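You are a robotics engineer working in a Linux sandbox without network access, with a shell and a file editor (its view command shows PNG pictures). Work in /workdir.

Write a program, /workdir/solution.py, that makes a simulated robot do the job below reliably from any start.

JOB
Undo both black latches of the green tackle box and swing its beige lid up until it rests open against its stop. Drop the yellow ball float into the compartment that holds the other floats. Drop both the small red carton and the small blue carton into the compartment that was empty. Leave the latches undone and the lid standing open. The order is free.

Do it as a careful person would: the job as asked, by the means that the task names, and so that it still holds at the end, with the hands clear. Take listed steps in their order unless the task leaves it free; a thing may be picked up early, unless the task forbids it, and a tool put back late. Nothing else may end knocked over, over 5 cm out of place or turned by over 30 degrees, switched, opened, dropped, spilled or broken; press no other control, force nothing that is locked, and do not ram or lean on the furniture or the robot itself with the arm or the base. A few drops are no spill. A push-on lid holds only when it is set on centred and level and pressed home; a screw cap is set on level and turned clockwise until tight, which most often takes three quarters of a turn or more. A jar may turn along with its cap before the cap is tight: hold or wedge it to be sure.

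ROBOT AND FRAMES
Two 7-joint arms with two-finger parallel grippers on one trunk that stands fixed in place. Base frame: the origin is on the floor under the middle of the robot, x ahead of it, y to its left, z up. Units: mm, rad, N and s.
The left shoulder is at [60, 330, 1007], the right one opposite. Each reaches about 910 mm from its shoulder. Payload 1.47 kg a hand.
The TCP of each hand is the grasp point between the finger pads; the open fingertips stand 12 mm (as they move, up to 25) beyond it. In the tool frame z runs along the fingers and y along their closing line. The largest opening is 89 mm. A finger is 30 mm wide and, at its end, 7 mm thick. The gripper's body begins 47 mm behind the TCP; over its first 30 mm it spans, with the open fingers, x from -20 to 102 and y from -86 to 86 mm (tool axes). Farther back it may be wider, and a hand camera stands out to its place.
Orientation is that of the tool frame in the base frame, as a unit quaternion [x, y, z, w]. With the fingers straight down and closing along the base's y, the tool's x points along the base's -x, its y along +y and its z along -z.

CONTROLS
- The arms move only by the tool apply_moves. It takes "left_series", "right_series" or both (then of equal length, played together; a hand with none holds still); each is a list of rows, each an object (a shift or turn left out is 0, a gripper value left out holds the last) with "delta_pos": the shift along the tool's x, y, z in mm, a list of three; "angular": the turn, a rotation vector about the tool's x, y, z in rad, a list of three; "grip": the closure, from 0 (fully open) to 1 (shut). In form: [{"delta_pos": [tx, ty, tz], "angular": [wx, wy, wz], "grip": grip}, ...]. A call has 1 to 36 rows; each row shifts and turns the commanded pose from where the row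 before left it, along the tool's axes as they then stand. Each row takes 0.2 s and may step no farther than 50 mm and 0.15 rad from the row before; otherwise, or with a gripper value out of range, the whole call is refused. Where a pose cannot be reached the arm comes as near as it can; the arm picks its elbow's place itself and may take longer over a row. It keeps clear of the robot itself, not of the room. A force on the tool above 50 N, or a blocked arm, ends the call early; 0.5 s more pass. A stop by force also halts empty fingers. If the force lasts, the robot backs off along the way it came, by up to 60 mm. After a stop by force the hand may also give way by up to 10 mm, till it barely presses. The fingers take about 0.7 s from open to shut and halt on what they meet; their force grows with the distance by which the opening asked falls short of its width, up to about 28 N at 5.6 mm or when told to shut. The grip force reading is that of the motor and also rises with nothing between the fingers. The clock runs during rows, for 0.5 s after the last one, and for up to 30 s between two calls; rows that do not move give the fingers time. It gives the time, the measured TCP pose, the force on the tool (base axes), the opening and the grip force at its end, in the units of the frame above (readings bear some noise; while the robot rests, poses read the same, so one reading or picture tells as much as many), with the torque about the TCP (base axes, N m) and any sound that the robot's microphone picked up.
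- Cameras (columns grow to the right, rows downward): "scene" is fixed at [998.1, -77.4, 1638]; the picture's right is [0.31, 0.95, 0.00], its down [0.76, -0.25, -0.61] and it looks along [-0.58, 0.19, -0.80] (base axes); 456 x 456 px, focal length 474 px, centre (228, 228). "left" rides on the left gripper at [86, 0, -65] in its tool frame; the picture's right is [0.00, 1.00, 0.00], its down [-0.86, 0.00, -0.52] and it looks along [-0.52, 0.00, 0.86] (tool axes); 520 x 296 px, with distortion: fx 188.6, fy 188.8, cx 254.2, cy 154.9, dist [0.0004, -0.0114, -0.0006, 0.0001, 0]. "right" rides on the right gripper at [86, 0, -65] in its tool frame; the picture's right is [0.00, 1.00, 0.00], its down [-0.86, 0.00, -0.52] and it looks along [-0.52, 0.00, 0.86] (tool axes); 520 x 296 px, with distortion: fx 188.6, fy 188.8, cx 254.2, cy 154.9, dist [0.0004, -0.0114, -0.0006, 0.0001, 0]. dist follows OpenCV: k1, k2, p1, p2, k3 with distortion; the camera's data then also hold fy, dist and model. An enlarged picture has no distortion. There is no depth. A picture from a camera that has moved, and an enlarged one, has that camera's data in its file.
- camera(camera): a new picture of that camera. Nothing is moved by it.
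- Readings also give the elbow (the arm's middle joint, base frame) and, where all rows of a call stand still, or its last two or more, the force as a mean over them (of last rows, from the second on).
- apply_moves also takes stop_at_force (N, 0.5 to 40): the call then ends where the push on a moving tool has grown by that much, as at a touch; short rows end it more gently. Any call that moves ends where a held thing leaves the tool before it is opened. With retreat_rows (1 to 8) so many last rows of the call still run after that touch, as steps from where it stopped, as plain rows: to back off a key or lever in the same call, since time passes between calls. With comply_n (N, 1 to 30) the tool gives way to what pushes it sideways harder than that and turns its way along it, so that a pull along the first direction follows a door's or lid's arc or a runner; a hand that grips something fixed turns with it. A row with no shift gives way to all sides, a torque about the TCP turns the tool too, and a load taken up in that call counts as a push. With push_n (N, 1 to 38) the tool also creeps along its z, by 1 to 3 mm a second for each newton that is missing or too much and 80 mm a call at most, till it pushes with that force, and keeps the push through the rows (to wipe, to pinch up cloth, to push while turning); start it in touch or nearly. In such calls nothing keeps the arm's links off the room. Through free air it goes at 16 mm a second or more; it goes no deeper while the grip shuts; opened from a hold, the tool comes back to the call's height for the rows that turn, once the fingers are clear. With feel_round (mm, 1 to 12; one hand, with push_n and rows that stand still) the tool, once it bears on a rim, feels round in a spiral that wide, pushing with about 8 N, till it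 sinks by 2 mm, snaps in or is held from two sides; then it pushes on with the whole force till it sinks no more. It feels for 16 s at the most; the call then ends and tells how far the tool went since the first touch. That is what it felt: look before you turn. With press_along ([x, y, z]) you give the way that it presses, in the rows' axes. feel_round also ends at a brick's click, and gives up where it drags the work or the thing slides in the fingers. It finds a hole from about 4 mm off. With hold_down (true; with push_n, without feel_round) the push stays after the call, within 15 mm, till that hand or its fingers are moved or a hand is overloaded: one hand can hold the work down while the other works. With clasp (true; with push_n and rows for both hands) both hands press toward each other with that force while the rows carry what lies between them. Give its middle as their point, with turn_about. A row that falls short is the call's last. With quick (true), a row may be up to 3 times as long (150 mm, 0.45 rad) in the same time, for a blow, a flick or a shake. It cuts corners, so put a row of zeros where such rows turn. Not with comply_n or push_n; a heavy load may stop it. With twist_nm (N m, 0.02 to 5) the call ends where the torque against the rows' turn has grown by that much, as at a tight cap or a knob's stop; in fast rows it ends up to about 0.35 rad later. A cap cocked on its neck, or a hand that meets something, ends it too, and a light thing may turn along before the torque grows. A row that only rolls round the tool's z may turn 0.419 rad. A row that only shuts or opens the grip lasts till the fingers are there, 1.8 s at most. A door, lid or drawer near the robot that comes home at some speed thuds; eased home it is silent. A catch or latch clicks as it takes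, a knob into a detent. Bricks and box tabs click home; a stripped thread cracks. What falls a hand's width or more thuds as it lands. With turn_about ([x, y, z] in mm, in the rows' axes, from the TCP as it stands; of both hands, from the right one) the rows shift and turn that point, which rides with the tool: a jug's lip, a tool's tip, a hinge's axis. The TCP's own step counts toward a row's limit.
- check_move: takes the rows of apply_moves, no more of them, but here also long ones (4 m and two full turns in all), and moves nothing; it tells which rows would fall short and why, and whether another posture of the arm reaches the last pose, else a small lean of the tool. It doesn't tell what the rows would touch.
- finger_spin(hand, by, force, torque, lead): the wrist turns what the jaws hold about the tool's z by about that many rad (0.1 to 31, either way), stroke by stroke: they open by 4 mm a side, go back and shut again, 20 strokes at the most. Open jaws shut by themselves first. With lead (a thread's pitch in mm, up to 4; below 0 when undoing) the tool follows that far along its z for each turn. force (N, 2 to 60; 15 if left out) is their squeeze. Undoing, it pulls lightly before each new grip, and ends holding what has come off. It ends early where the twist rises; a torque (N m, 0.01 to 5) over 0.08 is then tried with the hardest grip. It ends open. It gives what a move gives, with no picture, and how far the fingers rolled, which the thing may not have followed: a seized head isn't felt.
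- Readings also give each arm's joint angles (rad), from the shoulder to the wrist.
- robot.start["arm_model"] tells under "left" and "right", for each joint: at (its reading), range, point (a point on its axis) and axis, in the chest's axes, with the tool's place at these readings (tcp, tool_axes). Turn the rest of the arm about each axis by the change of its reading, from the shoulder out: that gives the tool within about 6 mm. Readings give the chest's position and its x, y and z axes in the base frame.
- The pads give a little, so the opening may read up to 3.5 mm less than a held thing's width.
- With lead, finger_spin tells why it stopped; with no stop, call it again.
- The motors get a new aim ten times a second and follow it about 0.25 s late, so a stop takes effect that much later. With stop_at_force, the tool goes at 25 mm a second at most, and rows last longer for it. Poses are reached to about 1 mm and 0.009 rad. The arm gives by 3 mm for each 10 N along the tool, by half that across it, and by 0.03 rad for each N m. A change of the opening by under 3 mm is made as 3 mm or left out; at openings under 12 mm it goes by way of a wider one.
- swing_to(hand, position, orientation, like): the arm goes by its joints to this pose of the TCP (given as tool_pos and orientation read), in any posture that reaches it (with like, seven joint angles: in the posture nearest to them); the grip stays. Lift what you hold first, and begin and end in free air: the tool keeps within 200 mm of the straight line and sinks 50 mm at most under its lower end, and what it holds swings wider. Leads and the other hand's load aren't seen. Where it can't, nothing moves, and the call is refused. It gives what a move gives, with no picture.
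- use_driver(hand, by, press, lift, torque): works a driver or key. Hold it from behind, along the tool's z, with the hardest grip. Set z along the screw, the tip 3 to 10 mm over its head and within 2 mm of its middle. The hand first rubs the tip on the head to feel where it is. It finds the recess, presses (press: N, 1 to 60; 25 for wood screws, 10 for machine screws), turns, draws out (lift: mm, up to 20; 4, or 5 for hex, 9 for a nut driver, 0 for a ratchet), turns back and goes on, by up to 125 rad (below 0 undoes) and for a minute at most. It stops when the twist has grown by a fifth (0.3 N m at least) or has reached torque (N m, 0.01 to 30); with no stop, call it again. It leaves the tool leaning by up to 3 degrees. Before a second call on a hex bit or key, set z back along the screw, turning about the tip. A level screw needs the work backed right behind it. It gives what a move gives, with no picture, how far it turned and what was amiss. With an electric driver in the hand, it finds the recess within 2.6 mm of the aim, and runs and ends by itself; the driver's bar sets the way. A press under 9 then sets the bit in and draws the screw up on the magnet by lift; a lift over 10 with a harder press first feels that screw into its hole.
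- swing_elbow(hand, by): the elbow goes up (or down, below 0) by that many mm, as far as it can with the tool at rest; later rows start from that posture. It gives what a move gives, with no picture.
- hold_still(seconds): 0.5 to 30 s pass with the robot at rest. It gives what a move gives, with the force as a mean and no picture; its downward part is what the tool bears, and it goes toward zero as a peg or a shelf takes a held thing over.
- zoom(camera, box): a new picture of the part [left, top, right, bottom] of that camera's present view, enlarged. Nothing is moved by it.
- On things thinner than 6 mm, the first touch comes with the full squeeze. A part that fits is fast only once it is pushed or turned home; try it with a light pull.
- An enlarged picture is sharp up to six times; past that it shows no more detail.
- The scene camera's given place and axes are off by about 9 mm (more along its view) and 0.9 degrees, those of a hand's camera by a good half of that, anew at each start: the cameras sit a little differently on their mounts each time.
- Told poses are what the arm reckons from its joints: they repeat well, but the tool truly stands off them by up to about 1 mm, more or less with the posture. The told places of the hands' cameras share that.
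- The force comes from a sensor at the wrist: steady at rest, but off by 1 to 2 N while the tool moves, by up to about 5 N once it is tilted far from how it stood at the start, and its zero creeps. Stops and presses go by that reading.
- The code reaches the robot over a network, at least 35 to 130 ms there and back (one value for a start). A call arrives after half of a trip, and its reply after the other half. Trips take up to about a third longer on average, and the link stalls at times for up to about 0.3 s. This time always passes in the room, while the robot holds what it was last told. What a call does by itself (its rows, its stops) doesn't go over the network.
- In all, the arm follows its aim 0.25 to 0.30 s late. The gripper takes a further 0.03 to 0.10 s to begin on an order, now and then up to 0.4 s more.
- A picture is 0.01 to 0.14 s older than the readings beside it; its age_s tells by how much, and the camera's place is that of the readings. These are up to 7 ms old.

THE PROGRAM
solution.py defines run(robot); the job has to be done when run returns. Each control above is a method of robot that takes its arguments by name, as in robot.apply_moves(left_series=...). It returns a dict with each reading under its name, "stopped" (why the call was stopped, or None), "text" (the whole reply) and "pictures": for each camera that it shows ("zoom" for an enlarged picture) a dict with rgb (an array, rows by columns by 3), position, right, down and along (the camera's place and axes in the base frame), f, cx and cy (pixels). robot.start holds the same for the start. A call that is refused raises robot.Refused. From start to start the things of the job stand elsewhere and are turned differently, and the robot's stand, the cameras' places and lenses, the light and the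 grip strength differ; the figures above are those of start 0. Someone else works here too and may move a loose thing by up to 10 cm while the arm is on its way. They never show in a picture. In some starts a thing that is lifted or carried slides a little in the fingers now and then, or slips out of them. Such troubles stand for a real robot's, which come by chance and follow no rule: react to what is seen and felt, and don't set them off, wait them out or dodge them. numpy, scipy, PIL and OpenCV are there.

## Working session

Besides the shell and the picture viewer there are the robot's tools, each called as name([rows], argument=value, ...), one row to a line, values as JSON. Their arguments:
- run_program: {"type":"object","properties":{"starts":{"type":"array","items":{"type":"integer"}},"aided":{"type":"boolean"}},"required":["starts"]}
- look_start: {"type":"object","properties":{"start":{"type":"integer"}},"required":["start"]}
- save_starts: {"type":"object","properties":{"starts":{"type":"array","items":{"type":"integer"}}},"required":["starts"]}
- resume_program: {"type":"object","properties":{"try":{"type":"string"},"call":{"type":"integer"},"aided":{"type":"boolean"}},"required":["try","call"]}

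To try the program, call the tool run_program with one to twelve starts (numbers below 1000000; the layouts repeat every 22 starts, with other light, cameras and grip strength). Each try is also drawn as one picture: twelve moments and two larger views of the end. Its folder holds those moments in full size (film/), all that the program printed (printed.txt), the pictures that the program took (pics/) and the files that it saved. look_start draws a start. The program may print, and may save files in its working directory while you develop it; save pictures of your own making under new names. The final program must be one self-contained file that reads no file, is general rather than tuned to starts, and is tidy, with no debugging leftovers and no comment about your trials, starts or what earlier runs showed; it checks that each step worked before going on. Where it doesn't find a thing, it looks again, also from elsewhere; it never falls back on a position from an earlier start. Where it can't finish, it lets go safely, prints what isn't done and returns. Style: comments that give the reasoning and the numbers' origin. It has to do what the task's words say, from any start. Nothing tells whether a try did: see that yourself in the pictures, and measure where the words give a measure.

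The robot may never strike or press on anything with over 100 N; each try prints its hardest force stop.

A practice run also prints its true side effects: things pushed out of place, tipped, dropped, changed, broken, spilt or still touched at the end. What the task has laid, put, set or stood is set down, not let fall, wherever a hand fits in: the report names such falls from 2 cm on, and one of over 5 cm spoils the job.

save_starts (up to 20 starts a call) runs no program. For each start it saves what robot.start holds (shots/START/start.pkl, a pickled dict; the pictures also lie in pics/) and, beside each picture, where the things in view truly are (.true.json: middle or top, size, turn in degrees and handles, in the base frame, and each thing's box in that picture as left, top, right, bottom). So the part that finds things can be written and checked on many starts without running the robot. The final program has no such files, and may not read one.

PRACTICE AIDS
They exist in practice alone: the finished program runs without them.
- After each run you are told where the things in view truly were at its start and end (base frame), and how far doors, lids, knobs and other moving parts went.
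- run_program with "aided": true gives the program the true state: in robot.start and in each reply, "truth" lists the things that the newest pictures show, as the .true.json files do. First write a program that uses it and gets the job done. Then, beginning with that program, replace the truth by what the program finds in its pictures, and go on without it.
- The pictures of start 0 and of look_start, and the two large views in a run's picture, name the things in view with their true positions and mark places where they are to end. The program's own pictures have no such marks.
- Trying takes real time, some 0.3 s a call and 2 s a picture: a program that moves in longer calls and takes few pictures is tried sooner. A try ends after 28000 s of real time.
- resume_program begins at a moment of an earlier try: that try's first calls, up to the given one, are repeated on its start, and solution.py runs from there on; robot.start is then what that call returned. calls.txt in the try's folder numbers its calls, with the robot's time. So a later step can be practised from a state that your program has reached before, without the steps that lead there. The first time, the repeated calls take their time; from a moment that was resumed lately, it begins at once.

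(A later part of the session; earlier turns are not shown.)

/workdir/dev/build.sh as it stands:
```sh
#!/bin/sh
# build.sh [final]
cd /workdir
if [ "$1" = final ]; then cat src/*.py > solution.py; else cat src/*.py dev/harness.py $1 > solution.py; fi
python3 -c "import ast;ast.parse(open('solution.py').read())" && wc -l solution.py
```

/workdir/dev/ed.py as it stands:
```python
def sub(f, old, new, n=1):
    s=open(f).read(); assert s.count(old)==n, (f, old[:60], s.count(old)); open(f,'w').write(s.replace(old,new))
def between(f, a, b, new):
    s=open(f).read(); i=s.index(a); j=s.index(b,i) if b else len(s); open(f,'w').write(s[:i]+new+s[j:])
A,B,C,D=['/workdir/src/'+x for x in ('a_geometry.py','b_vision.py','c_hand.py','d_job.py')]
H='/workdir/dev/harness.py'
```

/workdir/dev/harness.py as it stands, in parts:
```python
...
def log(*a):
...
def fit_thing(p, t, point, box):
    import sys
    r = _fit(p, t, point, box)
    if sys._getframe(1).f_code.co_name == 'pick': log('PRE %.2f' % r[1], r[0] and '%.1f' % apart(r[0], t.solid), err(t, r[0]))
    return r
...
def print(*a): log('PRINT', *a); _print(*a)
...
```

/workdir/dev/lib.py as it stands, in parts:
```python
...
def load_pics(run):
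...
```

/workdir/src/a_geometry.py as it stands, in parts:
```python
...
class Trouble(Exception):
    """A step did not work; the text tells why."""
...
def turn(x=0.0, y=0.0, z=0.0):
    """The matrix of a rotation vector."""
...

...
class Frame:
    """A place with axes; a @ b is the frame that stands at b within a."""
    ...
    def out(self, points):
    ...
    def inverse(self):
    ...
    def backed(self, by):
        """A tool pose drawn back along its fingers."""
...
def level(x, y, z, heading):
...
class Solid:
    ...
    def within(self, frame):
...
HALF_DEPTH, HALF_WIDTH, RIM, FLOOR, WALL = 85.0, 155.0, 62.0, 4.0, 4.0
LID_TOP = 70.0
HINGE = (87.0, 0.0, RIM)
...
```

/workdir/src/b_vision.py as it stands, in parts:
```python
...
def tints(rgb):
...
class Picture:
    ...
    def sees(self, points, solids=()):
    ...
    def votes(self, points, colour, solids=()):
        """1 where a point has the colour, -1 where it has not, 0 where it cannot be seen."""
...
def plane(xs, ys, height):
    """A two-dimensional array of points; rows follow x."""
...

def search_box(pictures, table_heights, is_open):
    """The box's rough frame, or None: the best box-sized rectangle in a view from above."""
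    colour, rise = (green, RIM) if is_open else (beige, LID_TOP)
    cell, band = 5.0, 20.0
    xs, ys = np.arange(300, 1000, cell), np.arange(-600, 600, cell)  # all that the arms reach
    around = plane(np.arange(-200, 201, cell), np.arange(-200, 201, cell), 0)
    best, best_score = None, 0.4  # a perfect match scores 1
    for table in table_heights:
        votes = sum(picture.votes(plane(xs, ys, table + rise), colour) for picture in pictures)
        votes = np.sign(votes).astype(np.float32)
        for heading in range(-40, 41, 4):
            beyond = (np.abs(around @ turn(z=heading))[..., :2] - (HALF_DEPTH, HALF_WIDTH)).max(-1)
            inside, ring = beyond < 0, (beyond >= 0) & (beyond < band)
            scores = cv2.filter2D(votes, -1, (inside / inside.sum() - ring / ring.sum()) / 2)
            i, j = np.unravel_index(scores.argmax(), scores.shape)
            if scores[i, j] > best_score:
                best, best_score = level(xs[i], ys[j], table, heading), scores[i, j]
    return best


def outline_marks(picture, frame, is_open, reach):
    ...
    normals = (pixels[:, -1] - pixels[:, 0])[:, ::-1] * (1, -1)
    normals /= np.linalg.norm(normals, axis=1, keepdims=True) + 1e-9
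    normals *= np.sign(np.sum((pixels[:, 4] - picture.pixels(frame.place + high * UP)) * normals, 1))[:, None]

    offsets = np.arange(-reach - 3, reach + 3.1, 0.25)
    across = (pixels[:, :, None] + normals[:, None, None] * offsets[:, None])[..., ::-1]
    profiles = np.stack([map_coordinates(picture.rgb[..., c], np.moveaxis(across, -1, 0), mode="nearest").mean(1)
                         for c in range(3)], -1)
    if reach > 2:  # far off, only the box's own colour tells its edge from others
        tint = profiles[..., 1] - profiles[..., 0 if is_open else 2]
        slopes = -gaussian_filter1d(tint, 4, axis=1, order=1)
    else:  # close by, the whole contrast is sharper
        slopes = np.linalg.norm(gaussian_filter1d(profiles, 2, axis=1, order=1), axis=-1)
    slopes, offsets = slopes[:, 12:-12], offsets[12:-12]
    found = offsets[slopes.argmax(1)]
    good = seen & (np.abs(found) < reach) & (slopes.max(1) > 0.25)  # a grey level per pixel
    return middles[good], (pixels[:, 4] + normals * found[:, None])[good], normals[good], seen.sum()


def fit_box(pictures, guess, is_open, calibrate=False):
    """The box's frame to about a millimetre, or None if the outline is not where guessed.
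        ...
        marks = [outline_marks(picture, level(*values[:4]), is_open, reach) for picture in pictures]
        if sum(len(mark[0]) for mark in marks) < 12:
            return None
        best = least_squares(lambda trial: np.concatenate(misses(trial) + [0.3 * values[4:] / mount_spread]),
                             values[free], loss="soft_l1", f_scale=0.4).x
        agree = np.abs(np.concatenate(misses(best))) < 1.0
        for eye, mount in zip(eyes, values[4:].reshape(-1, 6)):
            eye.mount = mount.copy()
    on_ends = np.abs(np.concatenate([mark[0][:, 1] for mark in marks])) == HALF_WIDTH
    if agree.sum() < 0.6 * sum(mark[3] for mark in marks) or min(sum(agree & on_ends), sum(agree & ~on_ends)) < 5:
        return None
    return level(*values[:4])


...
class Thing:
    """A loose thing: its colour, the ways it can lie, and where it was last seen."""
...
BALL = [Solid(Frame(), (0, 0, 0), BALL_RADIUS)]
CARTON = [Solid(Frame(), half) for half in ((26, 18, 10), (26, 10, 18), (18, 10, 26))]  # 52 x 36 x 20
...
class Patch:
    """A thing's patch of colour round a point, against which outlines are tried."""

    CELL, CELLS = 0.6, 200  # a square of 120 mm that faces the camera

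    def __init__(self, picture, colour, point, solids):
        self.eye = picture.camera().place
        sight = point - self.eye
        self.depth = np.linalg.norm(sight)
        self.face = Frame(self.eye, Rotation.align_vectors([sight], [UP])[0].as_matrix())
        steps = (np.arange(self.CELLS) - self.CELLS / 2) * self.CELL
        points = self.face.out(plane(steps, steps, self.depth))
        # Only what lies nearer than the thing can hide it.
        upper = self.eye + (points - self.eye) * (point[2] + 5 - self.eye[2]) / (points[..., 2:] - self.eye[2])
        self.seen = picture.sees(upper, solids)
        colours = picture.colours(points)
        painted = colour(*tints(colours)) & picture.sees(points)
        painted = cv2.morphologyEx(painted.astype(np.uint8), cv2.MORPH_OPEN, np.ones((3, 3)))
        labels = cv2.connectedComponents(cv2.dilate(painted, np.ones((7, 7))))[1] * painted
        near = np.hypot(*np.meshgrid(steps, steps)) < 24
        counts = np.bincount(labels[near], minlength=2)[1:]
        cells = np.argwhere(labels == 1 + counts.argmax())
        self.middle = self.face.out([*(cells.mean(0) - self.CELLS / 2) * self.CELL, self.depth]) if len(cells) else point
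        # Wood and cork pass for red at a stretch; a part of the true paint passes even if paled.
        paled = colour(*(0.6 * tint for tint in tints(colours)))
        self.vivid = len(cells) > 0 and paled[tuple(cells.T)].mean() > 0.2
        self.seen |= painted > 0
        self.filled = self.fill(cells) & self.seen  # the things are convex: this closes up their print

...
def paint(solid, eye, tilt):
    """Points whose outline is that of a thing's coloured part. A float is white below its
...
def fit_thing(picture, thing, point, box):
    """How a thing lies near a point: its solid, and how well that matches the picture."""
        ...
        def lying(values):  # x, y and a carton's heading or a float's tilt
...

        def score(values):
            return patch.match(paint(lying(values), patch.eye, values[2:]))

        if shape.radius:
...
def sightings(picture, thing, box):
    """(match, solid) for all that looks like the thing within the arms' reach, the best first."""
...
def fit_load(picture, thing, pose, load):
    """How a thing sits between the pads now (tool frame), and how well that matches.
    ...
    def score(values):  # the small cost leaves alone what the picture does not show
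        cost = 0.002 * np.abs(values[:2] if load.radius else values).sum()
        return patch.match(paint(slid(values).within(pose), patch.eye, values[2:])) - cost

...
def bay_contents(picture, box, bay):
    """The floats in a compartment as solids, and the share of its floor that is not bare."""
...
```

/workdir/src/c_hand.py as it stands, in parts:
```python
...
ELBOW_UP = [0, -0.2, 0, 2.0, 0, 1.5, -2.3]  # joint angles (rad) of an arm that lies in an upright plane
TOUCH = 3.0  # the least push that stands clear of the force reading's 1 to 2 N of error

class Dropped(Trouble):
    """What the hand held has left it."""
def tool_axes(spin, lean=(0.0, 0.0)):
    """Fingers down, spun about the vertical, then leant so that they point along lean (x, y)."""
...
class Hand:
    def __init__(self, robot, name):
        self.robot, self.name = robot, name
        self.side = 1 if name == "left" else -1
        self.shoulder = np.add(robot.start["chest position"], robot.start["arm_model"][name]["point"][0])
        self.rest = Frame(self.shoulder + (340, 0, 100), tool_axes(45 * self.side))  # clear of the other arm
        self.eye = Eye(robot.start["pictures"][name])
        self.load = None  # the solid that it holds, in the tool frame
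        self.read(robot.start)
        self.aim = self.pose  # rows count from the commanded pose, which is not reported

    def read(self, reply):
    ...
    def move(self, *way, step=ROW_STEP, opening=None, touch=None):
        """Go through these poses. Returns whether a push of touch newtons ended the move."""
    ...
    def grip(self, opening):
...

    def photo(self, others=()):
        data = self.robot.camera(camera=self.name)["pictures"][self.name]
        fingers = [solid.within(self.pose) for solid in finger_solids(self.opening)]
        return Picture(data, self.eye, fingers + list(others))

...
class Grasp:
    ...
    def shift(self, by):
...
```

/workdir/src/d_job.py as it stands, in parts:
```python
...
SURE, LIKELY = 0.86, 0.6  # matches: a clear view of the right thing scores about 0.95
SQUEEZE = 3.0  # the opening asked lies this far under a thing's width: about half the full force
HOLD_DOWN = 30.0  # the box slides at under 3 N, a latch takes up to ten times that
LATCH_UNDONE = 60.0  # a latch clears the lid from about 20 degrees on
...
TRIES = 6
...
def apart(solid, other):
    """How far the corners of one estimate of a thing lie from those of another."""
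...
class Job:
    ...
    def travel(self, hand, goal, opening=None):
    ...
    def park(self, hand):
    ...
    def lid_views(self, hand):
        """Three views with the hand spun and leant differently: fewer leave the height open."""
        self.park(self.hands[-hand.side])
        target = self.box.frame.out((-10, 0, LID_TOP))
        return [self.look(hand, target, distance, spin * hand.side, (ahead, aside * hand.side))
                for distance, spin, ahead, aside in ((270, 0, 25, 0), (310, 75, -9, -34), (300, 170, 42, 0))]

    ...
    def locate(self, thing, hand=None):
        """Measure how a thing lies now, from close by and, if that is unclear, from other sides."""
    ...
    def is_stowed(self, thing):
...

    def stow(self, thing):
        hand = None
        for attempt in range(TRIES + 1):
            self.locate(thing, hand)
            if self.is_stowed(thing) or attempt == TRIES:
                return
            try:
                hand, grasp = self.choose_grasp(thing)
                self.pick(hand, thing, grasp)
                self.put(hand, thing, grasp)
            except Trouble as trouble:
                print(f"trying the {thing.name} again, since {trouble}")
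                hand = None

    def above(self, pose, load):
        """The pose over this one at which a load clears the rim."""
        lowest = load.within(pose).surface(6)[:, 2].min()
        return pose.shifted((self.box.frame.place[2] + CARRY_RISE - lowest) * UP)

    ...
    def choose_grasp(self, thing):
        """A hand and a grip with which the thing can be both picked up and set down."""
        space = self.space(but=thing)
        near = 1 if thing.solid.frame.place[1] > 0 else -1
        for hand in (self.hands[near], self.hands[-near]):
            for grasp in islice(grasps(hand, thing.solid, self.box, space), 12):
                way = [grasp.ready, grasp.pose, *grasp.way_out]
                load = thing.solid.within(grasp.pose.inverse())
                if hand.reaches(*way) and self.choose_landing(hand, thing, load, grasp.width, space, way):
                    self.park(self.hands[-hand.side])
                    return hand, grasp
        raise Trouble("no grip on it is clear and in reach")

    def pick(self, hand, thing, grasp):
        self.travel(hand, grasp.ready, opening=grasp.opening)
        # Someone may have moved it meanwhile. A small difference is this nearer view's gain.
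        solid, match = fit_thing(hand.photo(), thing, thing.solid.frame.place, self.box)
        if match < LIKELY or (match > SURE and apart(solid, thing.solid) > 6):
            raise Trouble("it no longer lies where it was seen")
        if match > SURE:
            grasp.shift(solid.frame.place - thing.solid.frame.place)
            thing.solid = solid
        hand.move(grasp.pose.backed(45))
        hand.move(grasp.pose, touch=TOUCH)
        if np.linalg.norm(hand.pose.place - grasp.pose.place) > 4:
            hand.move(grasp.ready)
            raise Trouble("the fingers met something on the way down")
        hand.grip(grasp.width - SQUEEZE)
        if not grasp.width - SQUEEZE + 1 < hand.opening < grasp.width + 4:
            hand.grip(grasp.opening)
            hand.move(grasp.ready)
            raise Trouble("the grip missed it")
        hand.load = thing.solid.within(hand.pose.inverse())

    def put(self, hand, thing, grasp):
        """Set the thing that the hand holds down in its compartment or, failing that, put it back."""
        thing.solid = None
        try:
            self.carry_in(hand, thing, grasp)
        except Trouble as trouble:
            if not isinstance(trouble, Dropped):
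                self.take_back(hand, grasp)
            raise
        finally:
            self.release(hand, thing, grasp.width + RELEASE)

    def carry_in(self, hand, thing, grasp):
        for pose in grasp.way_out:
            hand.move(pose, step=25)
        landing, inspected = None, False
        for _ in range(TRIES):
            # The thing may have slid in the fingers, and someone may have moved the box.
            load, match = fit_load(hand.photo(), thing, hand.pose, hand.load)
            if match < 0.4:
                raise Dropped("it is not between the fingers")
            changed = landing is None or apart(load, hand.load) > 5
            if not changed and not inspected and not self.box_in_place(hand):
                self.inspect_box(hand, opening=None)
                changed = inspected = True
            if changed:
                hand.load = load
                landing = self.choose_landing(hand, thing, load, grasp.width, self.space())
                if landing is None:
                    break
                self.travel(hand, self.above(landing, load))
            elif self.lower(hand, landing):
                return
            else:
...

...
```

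```bash
cd /workdir && python3 - <<'EOF'
exec(open('dev/ed.py').read())
sub(B,'''    if reach > 2:  # far off, only the box's own colour tells its edge from others''','''    if reach > 2 or is_open:  # only the box's own colour tells its edge from shadows and inner edges''')
sub(B,'''    else:  # close by, the whole contrast is sharper''','''    else:  # close to the bright lid's edge, the whole contrast is sharper''')
sub(B,'''    on_ends = np.abs(np.concatenate([mark[0][:, 1] for mark in marks])) == HALF_WIDTH
    if agree.sum() < 0.6 * sum(mark[3] for mark in marks) or min(sum(agree & on_ends), sum(agree & ~on_ends)) < 5:
        return None
    return level(*values[:4])
''','''    frame, (colour, rise) = level(*values[:4]), box_top(is_open)
    top = frame.out(plane(np.arange(-75, 76, 10), np.arange(-145, 146, 10), rise))
    on_ends = np.abs(np.concatenate([mark[0][:, 1] for mark in marks])) == HALF_WIDTH
    if (sum(picture.votes(top, colour).sum() for picture in pictures) > 0
            and agree.sum() > 0.6 * sum(mark[3] for mark in marks)
            and min(sum(agree & on_ends), sum(agree & ~on_ends)) >= 5):
        return frame
    return None
''')
sub(B,'''def search_box(''','''def box_top(is_open):
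    """The colour that the box shows from above, and at what height."""
    return (green, RIM) if is_open else (beige, LID_TOP)


def search_box(''')
sub(B,'''    colour, rise = (green, RIM) if is_open else (beige, LID_TOP)
    cell''','''    colour, rise = box_top(is_open)
    cell''')
sub(B,'''        self.seen = picture.sees(upper, solids)
        colours = picture.colours(points)
''','''        colours = picture.colours(points)
        self.seen = picture.sees(upper, solids) & (colours.mean(-1) < GLARE)
''')
sub(B,'''    CELL, CELLS = 0.6, 200  # a square of 120 mm that faces the camera
''','''    CELL, CELLS = 0.6, 200  # a square of 120 mm that faces the camera
    GLARE = 165  # the table stays darker than this; a lamp's glare whites out any paint
''')
sub(B,'colours.mean(-1) < GLARE','colours.mean(-1) < self.GLARE')

sub(C,'''        self.rest = Frame(self.shoulder + (340, 0, 100), tool_axes(45 * self.side))  # clear of the other arm''',
'''        # At rest the hand is clear of the other arm, and its camera has the table's middle in view.
        self.rest = Frame(self.shoulder + (340, 0, 100), tool_axes(25 * self.side, (0, -22 * self.side)))''')
sub(C,'''    def photo(''','''    def pinches(self, width):
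        """Whether fingers that were told to squeeze a thing of this width have halted on it."""
        return width - SQUEEZE + 1 < self.opening < width + 4

    def photo(''')
sub(D,'''SQUEEZE = 3.0  # the opening asked lies this far under a thing's width: about half the full force
''','')
sub(C,'''TOUCH = 3.0''','''SQUEEZE = 3.0  # the opening asked lies this far under a thing's width: about half the full force
TOUCH = 3.0''')

between(D,'    def stow(','    def above(','''    def stow(self, thing):
        hand = None
        for _ in range(TRIES):
            self.locate(thing, hand)
            if self.is_stowed(thing):
                return
            hand, grasp = self.choose_grasp(thing)
            try:
                self.pick(hand, thing, grasp)
                self.put(hand, thing, grasp)
            except Trouble as trouble:
                print(f"trying the {thing.name} again, since {trouble}")
                hand = None
        self.locate(thing, hand)

''')
sub(D,'''        for hand in (self.hands[near], self.hands[-near]):
''','''        for hand in (self.hands[near], self.hands[-near]):
            self.park(self.hands[-hand.side])
''')
sub(D,'''                    self.park(self.hands[-hand.side])
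                    return hand, grasp
        raise Trouble("no grip on it is clear and in reach")''','''                    return hand, grasp
        raise Trouble(f"no grip on the {thing.name} is clear and in reach")''')
between(D,'    def pick(','    def put(','''    def look_again(self, hand, thing):
        """Check that nobody has moved a thing. Returns the little that this nearer view corrects."""
        solid, match = fit_thing(hand.photo(), thing, thing.solid.frame.place, self.box)
        if match < 0.3 or (match > SURE and apart(solid, thing.solid) > 7):
            raise Trouble("it no longer lies where it was seen")
        return solid.frame.place - thing.solid.frame.place if match > SURE else np.zeros(3)

    def pick(self, hand, thing, grasp):
        self.travel(hand, grasp.ready, opening=grasp.opening)
        correction = self.look_again(hand, thing)
        grasp.shift(correction)
        thing.solid = thing.solid.within(Frame(correction))
        try:
            hand.move(grasp.pose.backed(45))
            hand.move(grasp.pose, touch=TOUCH)
            if np.linalg.norm(hand.pose.place - grasp.pose.place) > 4:
                raise Trouble("the fingers met something on the way down")
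            self.look_again(hand, thing)
            hand.grip(grasp.width - SQUEEZE)
            if not hand.pinches(grasp.width):
                hand.grip(grasp.opening)
                raise Trouble("the grip missed it")
        except Trouble:
            hand.move(grasp.ready)
            raise
        hand.load = thing.solid.within(hand.pose.inverse())

''')
between(D,'            # The thing may have slid in the fingers','            if not changed and not','''            if not hand.pinches(grasp.width):
                raise Dropped("it is no longer between the fingers")
            # The thing may have slid in the fingers, and someone may have moved the box.
            load, match = fit_load(hand.photo(), thing, hand.pose, hand.load)
            if match < SURE:
                load = hand.load
            changed = landing is None or apart(load, hand.load) > 5
''')
sub(H,"== 'pick': log('PRE","== 'look_again': log('PRE")
EOF
cat > dev/t_reg.py <<'EOF'
"""offline regression on stored pictures: t_reg.py RUNNO..."""
exec(open('/workdir/dev/lib.py').read())
import sys,re,os
from multiprocessing import Pool
NAMES = {'yellow float': 'fishing float', 'blue carton': 'carton of swivels', 'red carton': 'carton of snaps'}
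def one(d):
    run=os.path.basename(d); L=open(d+'/log.txt').read().split('\n'); out=[]
    P={p.n:p for p in load_pics(run)}
    things={t.name:t for t in [Thing("yellow float", yellow, BALL), Thing("blue carton", carton_blue, CARTON),Thing("red carton", carton_red, CARTON)]}
    cur=None
    for l in L:
        if '#' not in l[:8]: continue
        n=int(l.split()[1][1:]); p=P.get(n)
        if 'LOCATED' in l: cur=things[' '.join(l.split()[3:5])]
        if p is None: continue
        if ' BOX ' in l or 'BOXCHECK' in l:
            lid=p.T.get('tackle box lid')
            if not lid: continue
            op=lid['now']>45; f=fit_box([p],p.box.frame,op); g=fit_box([p],p.box.frame,not op)
            out.append(('box%d'%op if ' BOX ' in l else 'watch',run,n,f and np.abs((f.out(HINGE)-lid['pivot'])[:2]).max(),g is not None))
        if 'LOCATED' in l or ' PRE ' in l or ' LOAD ' in l:
            tr=[t for t in p.d['truth'] if t['name']==NAMES[cur.name]]
            if not tr: continue
            if ' LOAD ' in l:
                t=min(tr,key=lambda t:np.linalg.norm(p.pose.place-t['centre']))
                a=turn(z=t['yaw']) if t['tilt']<3 or cur.shapes is BALL else None
                if a is None: continue
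                c=np.array(t['centre'])-(3*p.pose.axes[:,2]*-1 if cur.shapes is BALL else 0)
                load=cur.shapes[0].within(Frame(c,a)).within(p.pose.inverse())
                s,m=fit_load(p,cur,p.pose,load); out.append(('load',run,n,apart(s,load),m))
            else:
                ss=sightings(p,cur,p.box)
                if not ss: out.append(('loc',run,n,None,0)); continue
                m,s=ss[0]; e=min(np.linalg.norm((s.frame.place-t['centre'])[:2]) for t in tr)
                out.append(('loc',run,n,e,m))
    return out
ds=sorted(sum((glob.glob(f'/workdir/runs/{a}_*') for a in sys.argv[1:]),[]))
R=sum(Pool(4).map(one,ds),[])
for k in ('box0','box1','watch','loc','load'):
    r=[x for x in R if x[0]==k]; e=[x[3] for x in r if x[3] is not None]
    if not r: continue
    print(k,len(r),'none',len(r)-len(e),'err',np.percentile(e,[50,90,100]),'x',np.percentile([float(x[4]) for x in r],[0,10,50,100]))
    for x in r:
        if x[3] is None or x[3]>4.5 or (k in('loc','load') and x[4]<0.86): print('    ',x[1:3],x[3] and round(x[3],1),round(float(x[4]),2))
EOF
nproc; python3 dev/t_reg.py 020 022; dev/build.sh
```

```text
2
box0 49 none 0 err [0.96 1.92 2.63] x [0. 0. 0. 0.]
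box1 37 none 1 err [1.79 2.8  2.93] x [0. 0. 0. 0.]
     ('022_start1', 124) None 0.0
watch 22 none 9 err [11.82 21.68 23.44] x [0. 0. 0. 0.]
     ('020_start0', 120) None 0.0
     ('020_start0', 163) None 0.0
     ('020_start0', 199) None 0.0
     ('022_start1', 121) 15.0 0.0
     ('022_start1', 184) 15.1 0.0
     ('022_start1', 217) None 0.0
     ('022_start10', 121) None 0.0
     ('022_start10', 162) None 0.0
     ('022_start13', 121) 11.8 0.0
     ('022_start13', 165) 12.5 0.0
     ('022_start13', 215) None 0.0
     ('022_start2', 121) None 0.0
     ('022_start2', 155) 12.3 0.0
     ('022_start2', 192) 6.1 0.0
     ('022_start20', 113) 23.3 0.0
     ('022_start20', 157) 23.4 0.0
     ('022_start20', 190) 8.2 0.0
     ('022_start3', 121) 10.3 0.0
     ('022_start3', 625) 10.3 0.0
     ('022_start3', 669) 11.0 0.0
     ('022_start3', 702) None 0.0
loc 89 none 1 err [1.18 3.06 6.22] x [0.   0.88 0.95 0.98]
     ('020_start0', 144) 6.2 0.77
     ('020_start0', 212) 4.6 0.89
     ('022_start1', 145) 5.2 0.86
     ('022_start10', 143) 5.0 0.89
     ('022_start10', 151) 0.7 0.83
     ('022_start13', 145) 3.7 0.81
     ('022_start20', 137) 5.5 0.81
     ('022_start3', 649) None 0.0
load 42 none 0 err [ 2.5   6.87 36.36] x [0.57 0.88 0.92 0.95]
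     ('022_start1', 120) 7.1 0.89
     ('022_start1', 160) 16.8 0.57
     ('022_start1', 175) 36.4 0.71
     ('022_start10', 157) 3.5 0.77
     ('022_start13', 128) 5.4 0.92
     ('022_start13', 160) 5.6 0.92
     ('022_start3', 624) 7.8 0.89
     ('022_start3', 632) 7.0 0.9
1558 solution.py
```

```bash
cd /workdir && python3 - <<'EOF'
exec(open('dev/ed.py').read())
between(B,'    if reach > 2 or is_open:','    slopes, offsets = slopes','''    if is_open:  # shadows and inner edges have more contrast than the outline, but no change of tint
        slopes = 40 * gaussian_filter1d(tints(profiles)[0], 4, axis=1, order=1)
    elif reach > 2:  # far off, only the lid's own colour tells its edge from others
        slopes = -gaussian_filter1d(profiles[..., 1] - profiles[..., 2], 4, axis=1, order=1)
    else:  # close by, the whole contrast is sharper
        slopes = np.linalg.norm(gaussian_filter1d(profiles, 2, axis=1, order=1), axis=-1)
''')
sub(B,'''        def score(values):
            return patch.match(paint(lying(values), patch.eye, values[2:]))
''','''        def score(values):  # a float is taken to be upright unless the picture shows otherwise
            cost = 0.0006 * np.linalg.norm(values[2:]) if shape.radius else 0.0
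            return patch.match(paint(lying(values), patch.eye, values[2:])) - cost
''')
sub(B,'''        cost = 0.002 * np.abs(values[:2] if load.radius else values).sum()
''','''        cost = 0.006 * np.linalg.norm(values[:2]) + (0.0006 if load.radius else 0.002) * np.linalg.norm(values[2:])
''')
s=open('dev/t_reg.py').read()
s=s.replace("        if 'LOCATED' in l or","""        if ' BAY 0.0' in l:
            fl,_=bay_contents(p,p.box,0.0); tr=[t for t in p.d['truth'] if t['name']=='fishing float']
            for s in fl: out.append(('bay',run,n,min(np.linalg.norm((s.frame.place-t['centre'])[:2]) for t in tr),len(fl)))
        if 'LOCATED' in l or""").replace("'loc','load'):\n    r=","'loc','load','bay'):\n    r=").replace('Pool(4)','Pool(2)')
open('dev/t_reg.py','w').write(s)
EOF
python3 dev/t_reg.py 020 022
```

```text
box0 49 none 0 err [0.96 1.92 2.63] x [0. 0. 0. 0.]
box1 37 none 2 err [2.38 3.27 5.49] x [0. 0. 0. 0.]
     ('022_start1', 124) 5.5 0.0
     ('022_start13', 124) None 0.0
     ('022_start13', 168) None 0.0
watch 22 none 9 err [10.2  12.83 18.43] x [0. 0. 0. 0.]
     ('020_start0', 120) None 0.0
     ('020_start0', 163) None 0.0
     ('020_start0', 199) None 0.0
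     ('022_start1', 121) 12.4 0.0
     ('022_start1', 184) 12.0 0.0
     ('022_start1', 217) None 0.0
     ('022_start10', 121) None 0.0
     ('022_start10', 162) None 0.0
     ('022_start10', 195) 4.7 0.0
     ('022_start13', 121) 10.0 0.0
     ('022_start13', 165) 10.2 0.0
     ('022_start13', 215) None 0.0
     ('022_start2', 121) 9.1 0.0
     ('022_start2', 155) 10.7 0.0
     ('022_start2', 192) None 0.0
     ('022_start20', 113) 18.4 0.0
     ('022_start20', 157) 12.9 0.0
     ('022_start20', 190) 8.1 0.0
     ('022_start3', 121) 9.3 0.0
     ('022_start3', 625) 9.4 0.0
     ('022_start3', 669) 10.6 0.0
     ('022_start3', 702) None 0.0
loc 89 none 1 err [1.3 3.1 6.2] x [0.   0.88 0.95 0.97]
     ('020_start0', 144) 6.2 0.75
     ('020_start0', 212) 4.6 0.89
     ('022_start1', 145) 5.0 0.84
     ('022_start10', 143) 4.6 0.87
     ('022_start10', 151) 0.7 0.83
     ('022_start13', 145) 3.9 0.79
     ('022_start2', 135) 1.8 0.85
     ('022_start20', 137) 5.4 0.78
     ('022_start3', 649) None 0.0
load 42 none 0 err [1.64 3.63 4.65] x [0.55 0.86 0.91 0.95]
     ('022_start1', 160) 1.6 0.55
     ('022_start1', 175) 3.5 0.58
     ('022_start10', 157) 2.2 0.76
     ('022_start3', 120) 4.4 0.85
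     ('022_start3', 624) 4.7 0.87
bay 21 none 0 err [2.14 4.9  5.99] x [3. 3. 3. 3.]
     ('020_start0', 101) 4.9 3.0
     ('020_start0', 101) 4.7 3.0
     ('022_start10', 101) 5.4 3.0
     ('022_start2', 101) 6.0 3.0
     ('022_start3', 101) 4.9 3.0
```

```bash
cd /workdir && wc -l src/*.py && ls dev
```

```text
  247 src/a_geometry.py
  407 src/b_vision.py
  265 src/c_hand.py
  560 src/d_job.py
 1479 total
build.sh
col.py
e1.py
e2.py
e3.py
e_arc.py
e_flip.py
e_open.py
ed.py
harness.py
hv.py
lib.py
mont.py
sum.py
t_col.py
t_lid0.py
t_lid1.py
t_plan.py
t_reg.py
t_vis.py
```

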